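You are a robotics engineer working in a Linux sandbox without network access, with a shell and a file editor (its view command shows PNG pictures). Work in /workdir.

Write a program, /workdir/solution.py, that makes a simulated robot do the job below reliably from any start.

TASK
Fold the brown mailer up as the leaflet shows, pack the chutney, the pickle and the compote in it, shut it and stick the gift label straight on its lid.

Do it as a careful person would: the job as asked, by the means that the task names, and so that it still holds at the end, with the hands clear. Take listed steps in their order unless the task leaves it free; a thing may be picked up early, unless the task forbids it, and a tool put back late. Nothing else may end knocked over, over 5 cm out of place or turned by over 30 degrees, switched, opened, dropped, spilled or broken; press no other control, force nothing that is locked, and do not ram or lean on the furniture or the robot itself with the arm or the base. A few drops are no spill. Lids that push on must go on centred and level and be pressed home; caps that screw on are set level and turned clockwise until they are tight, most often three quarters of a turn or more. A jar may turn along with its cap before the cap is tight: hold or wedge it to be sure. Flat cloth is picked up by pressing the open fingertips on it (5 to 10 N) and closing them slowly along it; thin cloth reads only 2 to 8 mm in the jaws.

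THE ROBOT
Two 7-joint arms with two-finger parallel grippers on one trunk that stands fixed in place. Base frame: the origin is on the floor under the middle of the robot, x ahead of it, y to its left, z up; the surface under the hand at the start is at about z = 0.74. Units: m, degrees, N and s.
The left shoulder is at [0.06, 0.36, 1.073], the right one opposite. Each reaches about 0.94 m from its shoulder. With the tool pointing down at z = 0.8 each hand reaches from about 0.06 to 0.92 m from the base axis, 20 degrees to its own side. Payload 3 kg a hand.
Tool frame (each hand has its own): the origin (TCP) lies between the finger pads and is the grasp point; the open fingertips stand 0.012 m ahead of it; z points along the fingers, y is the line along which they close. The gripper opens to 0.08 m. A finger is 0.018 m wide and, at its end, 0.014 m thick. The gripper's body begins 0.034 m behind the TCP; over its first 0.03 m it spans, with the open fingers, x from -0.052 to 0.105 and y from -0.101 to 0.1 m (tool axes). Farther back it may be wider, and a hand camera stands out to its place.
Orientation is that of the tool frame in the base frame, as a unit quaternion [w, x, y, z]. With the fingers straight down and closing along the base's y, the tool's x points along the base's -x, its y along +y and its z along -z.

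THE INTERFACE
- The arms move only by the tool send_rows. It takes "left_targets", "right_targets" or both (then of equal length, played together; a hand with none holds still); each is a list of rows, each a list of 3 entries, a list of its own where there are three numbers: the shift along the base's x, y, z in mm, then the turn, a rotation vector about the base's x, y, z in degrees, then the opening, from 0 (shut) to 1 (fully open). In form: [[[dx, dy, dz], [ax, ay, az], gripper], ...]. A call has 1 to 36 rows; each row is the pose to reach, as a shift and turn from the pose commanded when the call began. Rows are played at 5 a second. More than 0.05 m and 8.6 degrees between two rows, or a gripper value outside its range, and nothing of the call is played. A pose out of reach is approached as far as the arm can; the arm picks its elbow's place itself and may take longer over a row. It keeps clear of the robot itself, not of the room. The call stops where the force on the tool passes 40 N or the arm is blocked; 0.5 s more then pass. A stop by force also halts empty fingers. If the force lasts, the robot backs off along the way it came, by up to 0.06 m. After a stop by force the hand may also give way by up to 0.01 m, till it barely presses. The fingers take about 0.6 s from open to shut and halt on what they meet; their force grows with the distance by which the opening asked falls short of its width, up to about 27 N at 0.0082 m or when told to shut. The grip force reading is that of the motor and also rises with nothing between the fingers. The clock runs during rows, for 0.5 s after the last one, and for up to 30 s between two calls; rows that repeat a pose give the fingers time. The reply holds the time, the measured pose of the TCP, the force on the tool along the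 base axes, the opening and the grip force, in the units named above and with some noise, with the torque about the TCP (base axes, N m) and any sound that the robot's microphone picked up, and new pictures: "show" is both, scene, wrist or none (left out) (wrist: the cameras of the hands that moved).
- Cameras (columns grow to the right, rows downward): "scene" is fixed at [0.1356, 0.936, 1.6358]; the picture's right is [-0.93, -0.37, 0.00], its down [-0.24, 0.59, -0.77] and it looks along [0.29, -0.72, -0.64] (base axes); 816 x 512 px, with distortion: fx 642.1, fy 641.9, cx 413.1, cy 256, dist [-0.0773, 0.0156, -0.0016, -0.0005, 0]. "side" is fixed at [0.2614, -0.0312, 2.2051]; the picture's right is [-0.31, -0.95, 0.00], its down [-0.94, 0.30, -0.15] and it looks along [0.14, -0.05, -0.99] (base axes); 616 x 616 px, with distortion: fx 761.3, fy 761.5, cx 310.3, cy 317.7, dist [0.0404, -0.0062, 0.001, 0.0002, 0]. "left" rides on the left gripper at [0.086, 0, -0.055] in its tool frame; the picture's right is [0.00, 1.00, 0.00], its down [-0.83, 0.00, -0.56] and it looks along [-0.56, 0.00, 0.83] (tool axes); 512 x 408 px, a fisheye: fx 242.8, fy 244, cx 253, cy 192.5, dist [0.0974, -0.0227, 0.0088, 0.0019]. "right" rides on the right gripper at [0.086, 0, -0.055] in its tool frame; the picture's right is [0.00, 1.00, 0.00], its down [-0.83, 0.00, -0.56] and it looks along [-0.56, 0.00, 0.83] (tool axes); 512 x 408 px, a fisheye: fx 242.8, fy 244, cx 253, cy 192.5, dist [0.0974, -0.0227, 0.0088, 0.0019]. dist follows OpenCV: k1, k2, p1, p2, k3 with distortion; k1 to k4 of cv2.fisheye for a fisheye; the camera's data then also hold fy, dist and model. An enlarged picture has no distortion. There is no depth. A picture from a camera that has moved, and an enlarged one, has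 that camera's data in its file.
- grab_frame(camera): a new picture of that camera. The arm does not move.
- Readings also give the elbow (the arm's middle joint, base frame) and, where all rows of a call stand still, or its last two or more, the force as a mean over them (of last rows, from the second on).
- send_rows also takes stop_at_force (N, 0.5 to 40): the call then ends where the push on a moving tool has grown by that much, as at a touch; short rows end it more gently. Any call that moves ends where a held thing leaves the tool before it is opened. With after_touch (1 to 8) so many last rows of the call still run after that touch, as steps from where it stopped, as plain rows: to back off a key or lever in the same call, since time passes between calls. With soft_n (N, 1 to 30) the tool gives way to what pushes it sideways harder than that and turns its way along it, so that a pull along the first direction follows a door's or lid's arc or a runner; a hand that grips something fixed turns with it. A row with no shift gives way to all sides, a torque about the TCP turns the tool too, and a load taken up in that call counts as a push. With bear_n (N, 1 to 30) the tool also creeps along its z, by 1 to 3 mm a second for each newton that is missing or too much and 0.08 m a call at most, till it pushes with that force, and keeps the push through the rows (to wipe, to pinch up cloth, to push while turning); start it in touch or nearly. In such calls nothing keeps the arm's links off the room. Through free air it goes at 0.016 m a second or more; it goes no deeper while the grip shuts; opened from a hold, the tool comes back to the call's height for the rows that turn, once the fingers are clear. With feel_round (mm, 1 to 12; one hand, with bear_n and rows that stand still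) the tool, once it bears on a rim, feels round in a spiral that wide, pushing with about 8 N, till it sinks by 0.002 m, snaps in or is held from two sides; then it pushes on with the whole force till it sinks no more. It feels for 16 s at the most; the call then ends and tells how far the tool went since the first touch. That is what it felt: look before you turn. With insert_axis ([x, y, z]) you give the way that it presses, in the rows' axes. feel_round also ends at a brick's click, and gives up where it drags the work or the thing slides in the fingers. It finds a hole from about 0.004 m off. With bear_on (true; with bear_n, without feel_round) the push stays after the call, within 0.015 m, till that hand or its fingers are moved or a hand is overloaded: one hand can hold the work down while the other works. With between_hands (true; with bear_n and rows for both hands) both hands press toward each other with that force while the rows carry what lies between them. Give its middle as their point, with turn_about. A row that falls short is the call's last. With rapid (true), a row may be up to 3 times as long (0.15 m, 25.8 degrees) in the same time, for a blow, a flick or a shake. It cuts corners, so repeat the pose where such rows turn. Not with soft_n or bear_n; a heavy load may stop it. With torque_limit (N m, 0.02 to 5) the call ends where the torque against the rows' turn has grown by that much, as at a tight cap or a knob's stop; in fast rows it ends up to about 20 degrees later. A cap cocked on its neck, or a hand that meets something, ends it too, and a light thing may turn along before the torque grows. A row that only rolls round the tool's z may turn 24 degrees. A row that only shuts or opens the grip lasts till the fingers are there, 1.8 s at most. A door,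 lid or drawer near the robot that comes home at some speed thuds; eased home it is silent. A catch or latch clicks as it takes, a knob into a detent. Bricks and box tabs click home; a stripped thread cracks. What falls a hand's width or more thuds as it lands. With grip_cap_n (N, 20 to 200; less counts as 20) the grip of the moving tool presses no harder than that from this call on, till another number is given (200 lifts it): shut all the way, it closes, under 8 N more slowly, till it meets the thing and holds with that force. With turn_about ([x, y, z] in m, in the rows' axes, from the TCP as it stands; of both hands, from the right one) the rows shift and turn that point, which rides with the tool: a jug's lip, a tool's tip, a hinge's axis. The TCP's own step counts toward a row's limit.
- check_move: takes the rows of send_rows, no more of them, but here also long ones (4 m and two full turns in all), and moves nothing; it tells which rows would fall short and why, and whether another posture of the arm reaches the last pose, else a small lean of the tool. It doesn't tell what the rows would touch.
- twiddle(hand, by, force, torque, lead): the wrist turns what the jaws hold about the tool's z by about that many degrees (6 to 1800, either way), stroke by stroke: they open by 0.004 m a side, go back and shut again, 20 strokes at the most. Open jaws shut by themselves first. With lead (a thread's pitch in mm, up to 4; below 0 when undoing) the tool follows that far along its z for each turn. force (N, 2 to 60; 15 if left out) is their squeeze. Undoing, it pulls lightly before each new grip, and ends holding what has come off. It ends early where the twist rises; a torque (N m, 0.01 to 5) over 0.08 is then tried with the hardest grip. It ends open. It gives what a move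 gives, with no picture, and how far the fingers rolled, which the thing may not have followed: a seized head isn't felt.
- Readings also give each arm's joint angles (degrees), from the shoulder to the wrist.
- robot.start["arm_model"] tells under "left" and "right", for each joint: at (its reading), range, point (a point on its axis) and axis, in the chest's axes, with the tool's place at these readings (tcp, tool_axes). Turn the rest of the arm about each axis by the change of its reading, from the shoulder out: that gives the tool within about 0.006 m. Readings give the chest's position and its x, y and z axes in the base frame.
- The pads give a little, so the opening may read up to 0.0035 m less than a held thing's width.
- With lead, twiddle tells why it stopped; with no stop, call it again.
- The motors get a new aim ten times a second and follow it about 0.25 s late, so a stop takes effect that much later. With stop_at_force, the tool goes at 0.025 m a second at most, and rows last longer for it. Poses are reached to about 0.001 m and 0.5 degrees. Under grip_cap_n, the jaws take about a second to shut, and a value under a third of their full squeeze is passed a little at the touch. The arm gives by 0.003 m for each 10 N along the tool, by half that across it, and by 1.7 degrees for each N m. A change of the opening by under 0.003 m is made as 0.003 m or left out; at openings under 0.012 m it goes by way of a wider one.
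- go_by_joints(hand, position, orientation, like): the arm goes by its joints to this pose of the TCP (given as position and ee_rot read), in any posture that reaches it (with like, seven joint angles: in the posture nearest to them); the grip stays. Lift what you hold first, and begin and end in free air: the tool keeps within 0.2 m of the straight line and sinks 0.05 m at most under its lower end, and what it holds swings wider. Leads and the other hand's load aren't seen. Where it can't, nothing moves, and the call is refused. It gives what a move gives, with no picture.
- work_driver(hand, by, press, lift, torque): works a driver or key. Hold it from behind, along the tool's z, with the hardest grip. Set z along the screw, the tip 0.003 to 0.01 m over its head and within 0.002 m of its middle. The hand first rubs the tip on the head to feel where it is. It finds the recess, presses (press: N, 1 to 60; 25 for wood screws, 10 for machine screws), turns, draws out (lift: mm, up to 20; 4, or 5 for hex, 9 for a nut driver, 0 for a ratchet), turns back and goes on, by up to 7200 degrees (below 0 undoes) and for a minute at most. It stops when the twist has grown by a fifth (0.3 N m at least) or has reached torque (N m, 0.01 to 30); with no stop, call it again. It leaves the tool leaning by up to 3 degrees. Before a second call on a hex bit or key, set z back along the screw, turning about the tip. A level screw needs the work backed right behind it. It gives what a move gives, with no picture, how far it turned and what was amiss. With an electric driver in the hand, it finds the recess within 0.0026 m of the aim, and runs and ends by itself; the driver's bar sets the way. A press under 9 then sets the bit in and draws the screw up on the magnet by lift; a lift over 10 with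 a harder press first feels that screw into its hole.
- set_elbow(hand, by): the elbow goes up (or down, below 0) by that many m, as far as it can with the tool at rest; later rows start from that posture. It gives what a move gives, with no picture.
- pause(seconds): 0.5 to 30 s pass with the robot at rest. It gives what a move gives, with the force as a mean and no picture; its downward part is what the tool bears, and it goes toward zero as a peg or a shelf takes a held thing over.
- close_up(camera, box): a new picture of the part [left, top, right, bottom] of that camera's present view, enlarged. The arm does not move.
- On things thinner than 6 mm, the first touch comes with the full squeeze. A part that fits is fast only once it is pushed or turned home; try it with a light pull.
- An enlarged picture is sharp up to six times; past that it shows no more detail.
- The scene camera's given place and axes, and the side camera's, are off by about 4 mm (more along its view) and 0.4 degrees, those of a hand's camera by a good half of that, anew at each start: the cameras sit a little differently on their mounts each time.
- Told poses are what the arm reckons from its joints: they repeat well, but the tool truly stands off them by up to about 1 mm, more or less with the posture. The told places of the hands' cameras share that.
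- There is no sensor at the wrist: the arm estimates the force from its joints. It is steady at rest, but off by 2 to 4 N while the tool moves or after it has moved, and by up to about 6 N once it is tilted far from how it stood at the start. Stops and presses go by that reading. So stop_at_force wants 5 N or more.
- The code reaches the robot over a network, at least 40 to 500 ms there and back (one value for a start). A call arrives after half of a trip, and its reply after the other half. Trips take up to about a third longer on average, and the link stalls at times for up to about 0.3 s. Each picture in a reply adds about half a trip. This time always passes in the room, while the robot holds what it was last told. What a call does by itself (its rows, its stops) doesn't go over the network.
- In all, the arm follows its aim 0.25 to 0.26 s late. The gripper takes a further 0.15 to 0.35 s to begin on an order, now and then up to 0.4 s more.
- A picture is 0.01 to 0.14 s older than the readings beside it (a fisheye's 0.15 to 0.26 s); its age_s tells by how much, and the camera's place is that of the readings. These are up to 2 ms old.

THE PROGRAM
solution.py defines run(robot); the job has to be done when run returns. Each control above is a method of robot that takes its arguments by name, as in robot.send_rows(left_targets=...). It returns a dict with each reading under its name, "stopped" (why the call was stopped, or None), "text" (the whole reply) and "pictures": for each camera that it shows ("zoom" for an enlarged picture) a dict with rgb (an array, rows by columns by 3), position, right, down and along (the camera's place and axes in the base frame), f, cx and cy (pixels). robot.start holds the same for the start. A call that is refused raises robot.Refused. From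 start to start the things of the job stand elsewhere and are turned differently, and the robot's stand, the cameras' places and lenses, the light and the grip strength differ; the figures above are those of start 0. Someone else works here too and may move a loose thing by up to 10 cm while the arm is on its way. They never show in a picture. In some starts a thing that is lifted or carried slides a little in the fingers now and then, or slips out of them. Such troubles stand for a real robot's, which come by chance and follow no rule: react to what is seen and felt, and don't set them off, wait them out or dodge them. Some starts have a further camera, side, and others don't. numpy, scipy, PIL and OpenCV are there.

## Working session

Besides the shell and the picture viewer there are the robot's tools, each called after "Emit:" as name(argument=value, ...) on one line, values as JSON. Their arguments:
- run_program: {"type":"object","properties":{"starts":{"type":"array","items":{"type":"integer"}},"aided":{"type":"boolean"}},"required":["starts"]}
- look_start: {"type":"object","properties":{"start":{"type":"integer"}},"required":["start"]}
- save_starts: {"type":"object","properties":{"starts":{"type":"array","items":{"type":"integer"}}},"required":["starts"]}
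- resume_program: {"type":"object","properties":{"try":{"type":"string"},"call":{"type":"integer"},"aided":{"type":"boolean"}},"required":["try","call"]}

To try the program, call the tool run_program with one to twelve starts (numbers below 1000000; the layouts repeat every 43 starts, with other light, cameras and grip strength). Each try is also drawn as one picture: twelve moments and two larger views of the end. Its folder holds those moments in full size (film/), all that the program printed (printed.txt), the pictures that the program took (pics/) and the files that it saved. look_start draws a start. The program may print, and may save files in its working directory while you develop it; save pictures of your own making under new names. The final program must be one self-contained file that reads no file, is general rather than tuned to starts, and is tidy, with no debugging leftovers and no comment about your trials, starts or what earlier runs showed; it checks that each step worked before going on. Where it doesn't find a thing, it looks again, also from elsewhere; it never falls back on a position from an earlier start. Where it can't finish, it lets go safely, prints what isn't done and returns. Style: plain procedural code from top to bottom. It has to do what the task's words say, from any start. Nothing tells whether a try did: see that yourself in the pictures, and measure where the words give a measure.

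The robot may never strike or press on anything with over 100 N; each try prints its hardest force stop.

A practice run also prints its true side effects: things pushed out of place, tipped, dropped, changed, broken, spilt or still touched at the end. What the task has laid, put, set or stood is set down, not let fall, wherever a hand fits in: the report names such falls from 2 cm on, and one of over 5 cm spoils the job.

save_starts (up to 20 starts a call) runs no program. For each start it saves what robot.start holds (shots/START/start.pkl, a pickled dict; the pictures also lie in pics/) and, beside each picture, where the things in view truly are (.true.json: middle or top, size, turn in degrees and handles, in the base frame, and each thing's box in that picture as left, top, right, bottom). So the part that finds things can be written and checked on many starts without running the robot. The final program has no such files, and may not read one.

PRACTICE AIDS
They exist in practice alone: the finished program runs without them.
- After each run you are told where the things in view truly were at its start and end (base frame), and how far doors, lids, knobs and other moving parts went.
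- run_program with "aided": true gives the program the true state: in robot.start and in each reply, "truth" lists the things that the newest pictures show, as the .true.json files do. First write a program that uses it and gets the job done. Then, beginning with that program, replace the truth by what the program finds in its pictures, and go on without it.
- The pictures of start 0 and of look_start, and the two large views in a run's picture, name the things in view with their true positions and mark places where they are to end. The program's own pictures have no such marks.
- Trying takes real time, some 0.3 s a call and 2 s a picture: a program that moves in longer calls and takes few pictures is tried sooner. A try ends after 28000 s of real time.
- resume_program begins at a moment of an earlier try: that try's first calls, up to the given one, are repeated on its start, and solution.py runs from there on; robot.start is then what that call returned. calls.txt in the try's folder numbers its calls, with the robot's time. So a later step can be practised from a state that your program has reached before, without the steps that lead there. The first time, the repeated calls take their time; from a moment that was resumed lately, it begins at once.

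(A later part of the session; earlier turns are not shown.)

```bash
cd /workdir && wc -l src/*.py && cat mk.sh
```

```text
  124 src/dbg.py
   75 src/p0_base.py
   68 src/p1_model.py
  155 src/p2_vision.py
   58 src/p2b_things.py
  273 src/p3_robot.py
  156 src/p4_place.py
  149 src/p5_clear.py
  331 src/p6_fold.py
  190 src/p7_pack.py
  135 src/p8_label.py
   16 src/p9_run.py
   14 src/x_drag.py
   16 src/x_hold.py
   10 src/x_label.py
   22 src/x_latch.py
   21 src/x_prong.py
   16 src/x_scan.py
   19 src/x_slide.py
   18 src/x_survey.py
 1866 total
#!/bin/bash
# mk.sh [x_name]: dev build (with dbg);  mk.sh final: the clean program
cd /workdir/src
if [ "$1" = final ]; then cat p[0-9]*.py > ../solution.py; else cat p[0-9]*.py dbg.py ${1:+$1.py} > ../solution.py; fi
python3 -m py_compile ../solution.py && wc -l ../solution.py
```

```bash
cd /workdir && cat src/p0_base.py src/p3_robot.py
```

```text
"""Fold the mailer, pack three jars in it, shut it and stick the gift label on its lid.

Lengths are in mm and angles in degrees. The box frame has its origin on the table under the
middle of the mailer's base, with x toward the lid and y to the left. A hand's pose is a
tuple (TCP position, rotation matrix, opening) in the robot's base frame.
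"""
import re

import cv2
import numpy as np
from scipy.optimize import least_squares
from scipy.spatial.transform import Rotation

TABLE = 740.0
HANDS = ('left', 'right')
SIDE = {'left': 1, 'right': -1}
OTHER = {'left': 'right', 'right': 'left'}
DOWN = np.diag([-1.0, 1.0, -1.0])  # fingers down, closing along y, camera on the robot's side
S = {}  # what the program knows: last readings, commanded poses, the mailer's place and folds


# ---------------------------------------------------------------- geometry

def vec(*values):
    return np.array(values, float)


def sin(angle):
    return np.sin(np.radians(angle))


def cos(angle):
    return np.cos(np.radians(angle))


def along(angle):
    return vec(cos(angle), sin(angle))


def turn(rotation_vector):
    return cv2.Rodrigues(np.radians(np.array(rotation_vector, float)))[0]


def rx(angle):
    return turn((angle, 0, 0))


def ry(angle):
    return turn((0, angle, 0))


def rz(angle):
    return turn((0, 0, angle))


def turn_between(first, second):
    return np.degrees(Rotation.from_matrix(second @ first.T).as_rotvec())


def to_world(points, place=None):
    x, y, yaw = S['place'] if place is None else place
    return np.array(points, float) @ rz(yaw).T + (x, y, TABLE)


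def to_box(points, place=None):
    x, y, yaw = S['place'] if place is None else place
    return (np.array(points, float) - (x, y, TABLE)) @ rz(yaw)


def pose_at(point, rotation=DOWN, opening=0, tip=(0, 0, 12)):
    """The pose that puts the tool's point `tip` on a point of the box frame."""
    rotation = rz(S['place'][2]) @ rotation
    return to_world(point) - rotation @ vec(*tip), rotation, opening


# ---------------------------------------------------------------- moving the arms

def command(name, **arguments):
    reply = getattr(S['robot'], name)(**arguments)
    if 'left_position' in reply:
        S['last'] = reply
    S['clicks'] += sum(line.count('click') for line in reply['text'].split('\n') if line.startswith('heard'))
    return reply


def measured(hand):
    w, x, y, z = S['last'][hand + '_ee_rot']
    return np.array(S['last'][hand + '_position']) * 1000, Rotation.from_quat([x, y, z, w]).as_matrix()


def adopt_measured(hand):
    S[hand] = (*measured(hand), S[hand][2])


def force(hand):
    return np.array(S['last'][hand + '_contact_force']) @ rz(S['place'][2])


def gap(hand):
    return S['last'][hand + '_opening'] * 1000


def tip_of(hand, tip=(0, 0, 12)):
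    position, rotation = measured(hand)
    return to_box(position + rotation @ vec(*tip))


def shifted(pose, shift=(0, 0, 0), opening=None):
    """The pose moved along the box's axes, maybe with another opening."""
    return pose[0] + rz(S['place'][2]) @ vec(*shift), pose[1], pose[2] if opening is None else opening


def blend(first, second, part):
    return (first[0] + (second[0] - first[0]) * part, turn(turn_between(first[1], second[1]) * part) @ first[1],
            first[2] + (second[2] - first[2]) * part)


def as_rows(hand, poses):
    return [[(position - S[hand][0]).tolist(), turn_between(S[hand][1], rotation).tolist(),
             float(np.clip(opening / 80, 0, 1))] for position, rotation, opening in poses]


def timed(paths, speed):
    """Each hand's poses at five a second along its path."""
    rows = {hand: [] for hand in paths}
    for legs in zip(*(zip([S[hand]] + path, path) for hand, path in paths.items())):
        seconds = max(max(np.linalg.norm(b[0] - a[0]) / speed, np.linalg.norm(turn_between(a[1], b[1])) / 40)
                      for a, b in legs)
        count = max(int(np.ceil(seconds * 5 - 1e-6)), 1)
        for hand, (a, b) in zip(paths, legs):
            rows[hand] += [blend(a, b, (i + 1) / count) for i in range(count)]
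    return rows


def play(rows):
    """Send the rows. If they are cut short, gives the hand at fault and the rows that are left."""
    while any(rows.values()):
        chunk = {hand: poses[:36] for hand, poses in rows.items()}
        reply = command('send_rows', **{hand + '_targets': as_rows(hand, poses) for hand, poses in chunk.items()})
        S.update({hand: poses[-1] for hand, poses in chunk.items()})
        if reply['stopped']:  # the measured pose then counts as the commanded one, for both hands
            for hand in HANDS:
                adopt_measured(hand)
            stop = re.search(r'row (\d+) \((left|right) hand\)', reply['stopped'])
            row, hand = (int(stop[1]), stop[2]) if stop else (1, next(iter(rows)))
            return hand, {hand: poses[row - 1:] for hand, poses in rows.items()}
        short = re.findall(r'^(left|right).*out of reach', reply['text'], re.MULTILINE)
        for hand in short:
            adopt_measured(hand)
        if short:
            return short[0], {}
        rows = {hand: poses[36:] for hand, poses in rows.items()}
    return None, {}


def move_both(paths, speed=150, dwell=0):
    """Play equally long lists of poses, one list a hand. True unless a moving hand stopped or fell short.

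    Two kinds of stop do no harm and the move is taken up again: a jolt on the hand that rests on the work,
    whose hold is then renewed, and card that slips off open fingers.
    """
    resting = {hand: S[hand] for hand in HANDS if hand not in paths}
    paths = {hand: path + path[-1:] * dwell for hand, path in paths.items()}
    for _ in range(5):
        at_fault, paths = play(timed(paths, speed))
        slipped = at_fault and 'left the tool' in (S['last']['stopped'] or '')
        if slipped and at_fault == S['carrier']:
            S['carrier'] = None
        for hand, pose in resting.items():
            if np.linalg.norm(S[hand][0] - pose[0]) > 1.5:
                play(timed({hand: [pose]}, 15))
        if not (at_fault in resting or slipped and S[at_fault][2] > 5):
            break
    return at_fault is None


def move(hand, *poses, **options):
    return move_both({hand: list(poses)}, **options)


def rise(hand, height=90):
    return move(hand, shifted(S[hand], (0, 0, height)))


def rise_to(hand, level):
    if S[hand][0][2] < level:
        rise(hand, level - S[hand][0][2])


def set_jaws(hand, opening, dwell=3):
    return move(hand, shifted(S[hand], opening=opening), dwell=dwell)


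def arm_chain(hand, angles):
    """The TCP's position and rotation, and a point on each joint's axis, for these joint angles."""
    model = S['arm_model'][hand]
    rotation, shift = np.array(S['last']['chest axes']).T, np.array(S['last']['chest position']) * 1000
    joints = []
    for axis, point, change in zip(model['axis'], np.array(model['point']) * 1000, np.array(angles) - model['at']):
        joints.append(rotation @ point + shift)
        bend = turn(np.array(axis) * change)
        rotation, shift = rotation @ bend, shift + rotation @ (point - bend @ point)
    return rotation @ np.array(model['tcp']) * 1000 + shift, rotation @ np.array(model['tool_axes']).T, joints


def from_shoulder(hand, points):
    """Level distance from the hand's shoulder to points of the world."""
    return np.linalg.norm(np.array(points)[..., :2] - S['shoulder'][hand], axis=-1)


def swivel(hand, joints):
    """How far the elbow is swung outward from the upright plane through shoulder and wrist."""
    line, elbow = joints[5] - joints[1], joints[3] - joints[1]
    level = np.cross((0, 0, 1), line)
    upward = np.cross(line, level) / np.linalg.norm(line)
    return SIDE[hand] * np.degrees(np.arctan2(elbow @ level, elbow @ upward))


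def solve_arm(hand, pose, elbow):
    """Joint angles for a pose, clear of their ends and with the elbow swung out by about `elbow`, and their cost."""
    low, high = np.array(S['arm_model'][hand]['range']).T

    def misses(angles):
        position, rotation, joints = arm_chain(hand, angles)
        return np.r_[position - pose[0], 3 * turn_between(pose[1], rotation), 0.1 * (swivel(hand, joints) - elbow),
                     0.3 * np.maximum(18 - np.minimum(angles - low, high - angles), 0)]

    postures = [least_squares(misses, vec(0, 25, -10 * SIDE[hand], 130, 0, 25, roll), bounds=(low + 2, high - 2),
                              max_nfev=60) for roll in (-135, -45, 45)]
    best = min(postures, key=lambda posture: round(posture.cost, 1))
    return best.x, best.cost


def go_by_joints(hand, pose, elbow=20, later=None):
    """Go to a pose in free air, in a posture that leaves the arm room to move on, maybe to a later pose.

    The hand sags and swings on its way to a very different posture, so such a way is taken above everything.
    """
    goal = solve_arm(hand, later or pose, elbow)[0]
    heights = [arm_chain(hand, angles)[0][2] for angles in np.linspace(S['last'][hand + '_joint angles'], goal, 9)]
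    level = TABLE + 360 * (max(np.linspace(heights[0], heights[-1], 9) - heights) > 20)
    rise_to(hand, level)
    above = shifted(pose, (0, 0, max(level - pose[0][2], 0)), S[hand][2])
    x, y, z, w = Rotation.from_matrix(pose[1]).as_quat()
    try:
        command('go_by_joints', hand=hand, position=(above[0] / 1000).tolist(), orientation=[w, x, y, z],
                like=goal.tolist())
        S[hand] = above
    except S['robot'].Refused:
        move(hand, above)
        raise_elbow(hand)
    move(hand, pose)


def in_reach(hand, poses):
    return 'every row is in reach' in command('check_move', **{hand + '_targets': as_rows(hand, poses)})['text']


def look(*hands):
    """Fresh views from the hands' cameras, taken once the arms are at rest."""
    command('pause', seconds=0.5)
    return [make_view(hand, command('grab_frame', camera=hand)['pictures'][hand]) for hand in hands]


def raise_elbow(hand):
    """Rows can let the elbow sink toward the robot's middle or far out; this brings it back up."""
    for _ in range(3):
        if not -20 < swivel(hand, arm_chain(hand, S['last'][hand + '_joint angles'])[2]) < 60:
            command('set_elbow', hand=hand, by=0.3)


def hover(hand, pose, height=140):
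    """Go up, then across to above the pose, with the TCP at least this high over the table."""
    position, rotation, opening = S[hand]
    level = max(TABLE + height, pose[0][2])
    above = vec(*pose[0][:2], level), pose[1], pose[2]
    move(hand, (vec(*position[:2], max(level, position[2])), rotation, opening), above, speed=220)
    raise_elbow(hand)
    if np.linalg.norm(S[hand][0] - above[0]) > 35 and not move(hand, above):
        go_by_joints(hand, above)


def press_down(hand, newtons):
    """Lower the hand till it bears on what is under it with this force."""
    for _ in range(6):
        missing = newtons - (force(hand)[2] - S['unloaded'][hand])
        if abs(missing) < 3:
            return
        move(hand, shifted(S[hand], (0, 0, -np.clip(missing / 3.2, -5, 5))), speed=12)


def touch_down(hand, pose, newtons):
    """From just above a surface, bear on it at this pose."""
    S['unloaded'][hand] = force(hand)[2]
    move(hand, shifted(pose, (0, 0, -newtons / 5)), speed=15)
    press_down(hand, newtons)


def observe(hands, *doubtful):
    """Look at the mailer and update its place and folds; those named may be far from what was expected.

    If the model fits badly, the mailer is searched for, and the first hand looks again from higher up.
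    """
    slack = {name: 3 for name, angle in S['folds'].items() if angle > 3}
    slack.update({name: 0.7 for name in S['locked']}, **dict.fromkeys(doubtful, 8))
    expected, fits = (S['place'], S['folds']), []
    for attempt in range(4):
        if attempt > 1:
            rise(hands[0], 40)
        views = look(*hands)
        S['place'], S['folds'] = expected[0], dict(expected[1])
        if attempt % 2:
            S['place'] = search_mailer(views, 120, 30)
        if doubtful:
            S['place'] = fit_mailer(views, slack)[0]
        for name in doubtful:
            S['folds'][name] = scan_fold(views, name)
        place, folds, _, count, share = fit_mailer(views, slack)
        fits.append((share * (count > 25), place, folds))
        if fits[-1][0] > 0.8:
            break
    share, S['place'], S['folds'] = max(fits, key=lambda fit: fit[0])
    if share < 0.6:
        raise RuntimeError('the mailer is lost from sight')


def let_go():
    """Lower what a hand still carries till it rests, then open both hands and draw them clear."""
    hand = S['carrier']
    if hand:
        lowered = shifted(S[hand], (0, 0, TABLE + 40 - S[hand][0][2]))
        command('send_rows', stop_at_force=8, **{hand + '_targets': as_rows(hand, timed({hand: [lowered]}, 60)[hand])})
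    for hand in HANDS:
        adopt_measured(hand)
    for hand in HANDS:
        set_jaws(hand, min(gap(hand) + 25, 80))
        move(hand, (S[hand][0] - 60 * S[hand][1][:, 2], *S[hand][1:]))
        rise(hand)


def start_up(robot):
    S.update(robot=robot, last=robot.start, arm_model=robot.start['arm_model'], place=vec(500, 0, 0),
             folds=dict.fromkeys(PANELS, 0.0), mount={hand: np.zeros(6) for hand in HANDS}, white={},
             unloaded={}, locked=[], clicks=0, carrier=None)
    S.update({hand: (*measured(hand), gap(hand)) for hand in HANDS})
    S['shoulder'] = {hand: arm_chain(hand, S['arm_model'][hand]['at'])[2][1][:2] for hand in HANDS}
```

```bash
cd /workdir && cat src/p6_fold.py
```

```text
# ---------------------------------------------------------------- folding the tray

SPLAY = 14  # a held back ear is turned outward this far, which takes the hand's camera out of the front ear's way


def finger_pose(hand, x, y, z, opening, lean=0, finger=1):
    """Put the inner face of the outer (1) or inner (-1) fingertip at a point; y and lean count outward."""
    side = SIDE[hand]
    return pose_at((x, side * y, z), rx(-side * lean) @ DOWN, opening, (0, finger * side * opening / 2, 12))


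def underside(angle, length):
    """A point on the underside of a raised flap, outward and upward from its crease."""
    return vec(0, 1.5) + length * along(angle) + 1.5 * along(angle - 90)


def hold_flat(hand):
    """Keep the blank pressed down with both open fingertips; they are set anew if it has moved."""
    side = SIDE[hand]
    y, lean = (160, 18) if S['folds'][hand + ' inner'] > 10 else (215, 12)
    for _ in range(4):
        pose = pose_at((0, side * y, 3), rx(-side * lean) @ rz(-90 * side) @ DOWN, 80)
        if np.linalg.norm(S[hand][0] - pose[0]) < 13:
            press_down(hand, 26)
            return
        hover(OTHER[hand], finger_pose(OTHER[hand], 0, 200, 135, 80, finger=0))
        hover(hand, pose)
        move(hand, shifted(pose, (0, 0, 7)))
        touch_down(hand, pose, 26)
        observe([OTHER[hand]])
    raise RuntimeError('the blank could not be held down')


def lift_flap(hand, x, crease, length, bite):
    """Raise a flat flap by friction: a pad pushes on its edge and carries that up along its arc."""
    def pad(out, up, lean=3.5):
        return finger_pose(hand, x, crease + out, up, 80, lean)

    hover(hand, pad(length + 8, 7))
    move(hand, pad(length + 8, 7))
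    if move(hand, pad(length + 6, 0.2), pad(length - bite, 0.2), speed=25):
        arc = [pad(*((length - bite) * along(angle) + (0, 0.2))) for angle in range(6, 67, 6)]
        move(hand, *arc, pad(*(length * along(66) + 6)), pad(length + 6, length * sin(66), 10))


def bend_flap(hand, x, crease, length, farthest, last_lean, last_opening):
    """Get a finger behind a raised flap and lay the flap over, so that it stays bent."""
    def pad(point, lean=20, opening=80):
        return finger_pose(hand, x, crease + point[0], point[1], opening, lean)

    def over(angle):
        return pad(underside(angle, np.interp(angle, (70, 110), (length - 12, 50))),
                   np.interp(angle, (70, 130), (20, last_lean)), np.interp(angle, (90, 130), (80, last_opening)))

    hover(hand, pad((length + 10, 9)))
    move(hand, pad((length + 10, 9)))
    scoop = [pad(underside(angle, length) - np.interp(angle, (20, 65), (17, 12)) * along(70))
             for angle in np.arange(20, 66, 7.5)]
    if move(hand, *scoop, *map(over, [*range(75, farthest - 8, 10), farthest - 6, farthest - 3, farthest]), dwell=1):
        move(hand, *map(over, range(farthest - 10, 70, -12)), pad((40, 60)))


def inspect(hand, x, y, **expected):
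    """Look down on the mailer from above a point; the folds named should have come to these angles."""
    hover(hand, finger_pose(hand, x, y, 135, 80, finger=0))
    S['folds'].update(expected)
    observe([hand], *expected)


def crease_flaps(hand):
    """Stand this side's ears up and start its inner wall, while the other hand holds the blank."""
    for name, x, crease, length, enough in ((hand + ' back ear', 92, 105, 62, 80),
                                            (hand + ' front ear', -92, 105, 62, 80),
                                            (hand + ' inner', 0, 184.5, 66, 18)):
        for attempt in range(6):
            hold_flat(OTHER[hand])
            if S['folds'][name] < 18:
                lift_flap(hand, x, crease, length, 4 + attempt % 3)
                inspect(hand, max(x, -40), crease + 40, **{name: 29})
            else:
                bend_flap(hand, x, crease, length, 176, 12, 30)
                inspect(hand, max(x, -40), crease + 60, **{name: 91})
            if S['folds'][name] > enough:
                break
        else:
            raise RuntimeError(f'the {name} flap could not be creased')


def ear_pose(hand, way, wall, lean, opening, away, splay):
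    """Pinch pose on an upright ear of the back (way 1) or front (-1) wall, which is raised by `wall`.

    The ear is turned outward about its own crease by `splay`.
    """
    out, up = 50 * along(wall) + 42 * along(wall + 90) + away * along(90 - lean)
    swing = turn(-SIDE[hand] * splay * vec(cos(wall), 0, way * sin(wall)))
    return pose_at(vec(way * 66.5, SIDE[hand] * 105, 1.5) + swing @ vec(way * out, 0, up),
                   swing @ ry(way * lean) @ DOWN, opening, (0, 0, 0))


def raise_wall(hand, name, lean, sweep, keep=False):
    """Pinch the wall's ear and turn with it. Unless told to keep it, ease it back and let go."""
    way, start = (1 if name == 'back' else -1), S['folds'][name]

    def pinch(wall, opening=0, away=0):
        return ear_pose(hand, way, wall, lean - (wall - start), opening, away, keep * SPLAY * (wall - start) / sweep)

    hover(hand, pinch(start, 40, 35))
    move(hand, pinch(start, 40, 35), pinch(start, 40))
    set_jaws(hand, 0, 4)
    raised = gap(hand) > 1.2 and move(hand, *map(pinch, np.linspace(start, start + sweep, 9)[1:]))
    if raised and keep:
        return True
    if raised:
        move(hand, *map(pinch, np.linspace(start + sweep, 0.565 * (start + sweep) - 6, 5)[1:]))
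    set_jaws(hand, 40, 2)
    move(hand, (S[hand][0] - 45 * S[hand][1][:, 2], S[hand][1], 40))
    return False


def crease_front_wall():
    """Bend the front wall up in strokes till it stays high enough for a finger to drag it."""
    for _ in range(5):
        hold_flat('left')
        start = S['folds']['front']
        sweep = min(87 - start, 64)
        raise_wall('right', 'front', sweep - 52, sweep)
        inspect('right', -40, 175, front=0.565 * (start + sweep) - 9)
        if S['folds']['front'] > 33:
            return
    raise RuntimeError('the front wall could not be creased')


def stand_back_wall():
    """Raise the back wall in strokes, as the hand can turn only so far; the last one keeps hold."""
    for _ in range(6):
        hold_flat('right')
        start = S['folds']['back']
        if start < 22:
            raise_wall('left', 'back', 50 + start / 8, 56)
        elif raise_wall('left', 'back', 56, 95 - start, keep=True):
            S['folds'].update({'back': 91, 'left back ear': 90 - SPLAY})
            return
        hover('left', finger_pose('left', 20, 280, 135, 80, finger=0))
        S['folds']['back'] = 0.565 * (start + 52) - 12
        observe(HANDS, 'back')
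    raise RuntimeError('the back wall could not be raised')


def prong_pose(x, z, opening=55):
    """The right hand's fingers lie across the right ears; (x, z) is the front finger's lower inner edge."""
    return pose_at((x, -105, z), rx(78) @ rz(-90) @ DOWN, opening, (-9.5, -opening / 2, 3))


def front_ear_top(wall):
    """Where a finger lying on the front ear's upper corner touches it."""
    def edge(part):
        out, up = (64 - 13.5 * part) * along(wall) + (37.5 + 24.5 * part) * along(wall + 90)
        return vec(-66.5 - out, 1.5 + up)

    return edge(0.32) if wall < 61 else edge(0) + (9, 0)


def hold_both_walls():
    """Drag the front wall up by its ear with one finger; the other finger lands on the back ear."""
    inspect('right', -40, 200, front=S['folds']['front'])
    start = S['folds']['front']
    above = prong_pose(*front_ear_top(start) + (0, 25))
    go_by_joints('right', shifted(above, (0, -70, 110)), 10)
    move('right', shifted(above, (0, 0, 30)), above)
    move('right', prong_pose(*front_ear_top(start) - (0, 5.5)), speed=30)
    move('right', *(prong_pose(*front_ear_top(wall) - (0, 5.5)) for wall in np.linspace(start, 90, 9)[1:]), speed=60)
    move('right', prong_pose(*front_ear_top(90) + (5, -6.5), 47), dwell=3)
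    corner = to_world((66.5, 105, 0))
    move('left', (corner + rz(SPLAY) @ (S['left'][0] - corner), rz(SPLAY) @ S['left'][1], 0), speed=15)
    set_jaws('left', 40)
    move('left', shifted(S['left'], (0, 0, 35)), pose_at((-5, 125, 120), DOWN, 40))
    S['folds']['left back ear'] = 90
    inspect('left', -20, 270, front=91, back=91)
    return min(S['folds']['front'], S['folds']['back']) > 85


def withdraw_prongs():
    move('right', shifted(S['right'], (0, 0, 15), 62), shifted(S['right'], (0, -70, 130), 62))
    go_by_joints('right', finger_pose('right', -20, 270, 170, 80, finger=0),
                 later=finger_pose('right', 0, *side_wall_point(88, 100, 44), 0, -10, 0))


def side_wall_point(outer, inner, length):
    """A point on the inner wall, given the directions of the outer and the inner wall."""
    return (vec(108.5, 1.5) + 69 * along(outer) + 7 * along(outer + 0.13 * (inner - outer))
            + length * along(inner))


def raise_side_wall(hand):
    """Pinch the upright inner wall and carry it up, which creases the outer wall."""
    def pinch(outer, opening=0):
        lean = np.interp(outer, (0, 40), (4, -10))
        return finger_pose(hand, 0, *side_wall_point(outer, 90 - lean, 44), opening, lean, 0)

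    astride = finger_pose(hand, 0, *side_wall_point(0, S['folds'][hand + ' inner'], 44), 60, 4, 0)
    hover(hand, astride)
    if move(hand, astride) and move(hand, pinch(0, 40)) and set_jaws(hand, 0, 4) and gap(hand) > 1.2:
        move(hand, *map(pinch, [*np.linspace(0, 88, 8)[1:], 75, 60, 45]))
    set_jaws(hand, 50, 2)


def roll_in(hand):
    """With one finger behind the inner wall and one on the ridge, roll the wall over the ears."""
    def behind(outer, inner, length):
        return side_wall_point(outer, inner, length) + 1.5 * along(inner - 90)

    def claw(outer, inner, length):
        point = behind(outer, inner, length)
        span = vec(108.5, 0) + underside(outer, 73) - point
        lean = max(0, np.degrees(np.arcsin(10 / np.linalg.norm(span)) - np.arctan2(span[1], span[0])))
        return finger_pose(hand, 0, *point, span @ along(-lean), lean, -1)

    ready = finger_pose(hand, 0, 195, 100, 66, 40, -1)
    hover(hand, ready)
    return (move(hand, ready, *(finger_pose(hand, 0, *behind(44, inner, 50), 66, 40, -1)
                                for inner in (100, 115, 130, 146)), claw(48, 148, 48), dwell=2)
            and move(hand, claw(65, 158, 48), claw(80, 170, 48), claw(88, 185, 48))
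            and move(hand, claw(90, 205, 46), claw(90, 225, 46), claw(90, 243, 50), speed=60))


def roll_side(hand):
    """Crease the side's inner and outer wall and roll them over the ears."""
    outer, ridge, inner = (hand + ' ' + name for name in ('outer', 'ridge', 'inner'))
    for _ in range(7):
        if hand == 'right':
            hold_left_ridge()
        if S['folds'][outer] <= 30 and S['folds'][inner] <= 50:
            bend_flap(hand, 0, 184.5, 66, 150, 25, 80)
            inspect(hand, -20, 270, **{inner: 72})
        elif S['folds'][outer] <= 30:
            raise_side_wall(hand)
            S['folds'][inner] = 55
            inspect(hand, -20, 270, **{outer: 37})
        elif roll_in(hand):
            S['clicks'] = 0
            return
        else:
            S['folds'].update({ridge: 6, inner: 72})
            inspect(hand, -20, 270, **{outer: 50})
    raise RuntimeError(f'the {hand} wall could not be rolled in')


def latch(hand):
    """Crease the ridge with the palm, then draw the tabs toward their slots step by step, bearing down after each.

    The palm moves inward as it presses, since the ridge's edge does so too. True once both tabs have clicked.
    """
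    def astride(y, z, opening):
        return finger_pose(hand, 0, y, z, opening, finger=0)

    def clicks_home(opening):
        move(hand, astride(116, 27.5, S[hand][2]), *[astride(116, 27.5, opening)] * 4, astride(116, 18, opening),
             speed=12, dwell=12)
        return S['clicks'] > 1

    move(hand, astride(99, 34, 22), astride(100, 34, 18), astride(101, 34, 14), speed=15, dwell=3)
    felt = SIDE[hand] * tip_of(hand)[1] + gap(hand) / 2
    S['place'][1] += SIDE[hand] * (felt - 109.2)  # the outer finger lies on the outer wall
    move(hand, astride(101, 35, 44), dwell=2)
    move(hand, astride(123, 34, 70), astride(123, 29, 70), astride(119, 24, 70), astride(116, 18, 70), speed=15)
    command('pause', seconds=5)
    latched = any(map(clicks_home, (31, 26, 21, 16, 12)))
    if latched:
        move(hand, astride(115, 18, gap(hand) + 12), astride(114, 16, gap(hand) + 12), speed=4, dwell=12)
    move(hand, astride(SIDE[hand] * tip_of(hand)[1], 34, 44), dwell=2)
    if latched:
        rise(hand, 80)
        S['locked'] += ['front', 'back'] + [f'{hand} {name}' for name in ('outer', 'ridge', 'inner', 'front ear', 'back ear')]
        S['folds'].update(dict.fromkeys(S['locked'], 90))
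        inspect(hand, -20, 270)
    return latched


def hold_left_ridge():
    """Keep the mailer down with the left palm on its finished wall; the palm is set anew if it has moved."""
    def palm(y, z):
        return pose_at((0, y, z), rx(-12) @ DOWN, 80, (0, -30, -35))

    for _ in range(3):
        if np.linalg.norm(S['left'][0] - palm(114, 68)[0]) < 9:
            return
        rise_to('left', TABLE + 110)
        observe(['right'])
        go_by_joints('left', shifted(palm(130, 200), (-20, 0, 0)), 25, palm(107, 80))
        move('left', palm(107, 130), palm(107, 82))
        move('left', palm(114, 76), speed=25)
        touch_down('left', palm(114, 72), 14)
        observe(['right'])


def crease_blank():
    for hand in HANDS:
        crease_flaps(hand)
    crease_front_wall()


def stand_walls():
    for _ in range(3):
        stand_back_wall()
        if hold_both_walls():
            return
        withdraw_prongs()
        S['folds'].update(front=40, back=38)
        observe(HANDS, 'front', 'back')
    raise RuntimeError('the front and back walls do not stay up')


def fold_left():
    roll_side('left')
    for opening in (54, 58, 62):  # a front wall that is held too far in gets under the ridge
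        move('right', shifted(S['right'], (0, 0, 0.5), opening), speed=0.5)
        if latch('left'):
            break
    else:
        raise RuntimeError('the left wall does not latch')
    withdraw_prongs()


def fold_right():
    roll_side('right')
    if not any(latch('right') for _ in range(3)):
        raise RuntimeError('the right wall does not latch')
    move('left', shifted(S['left'], (0, -7, 12)))
    inspect('left', -20, 270)
```

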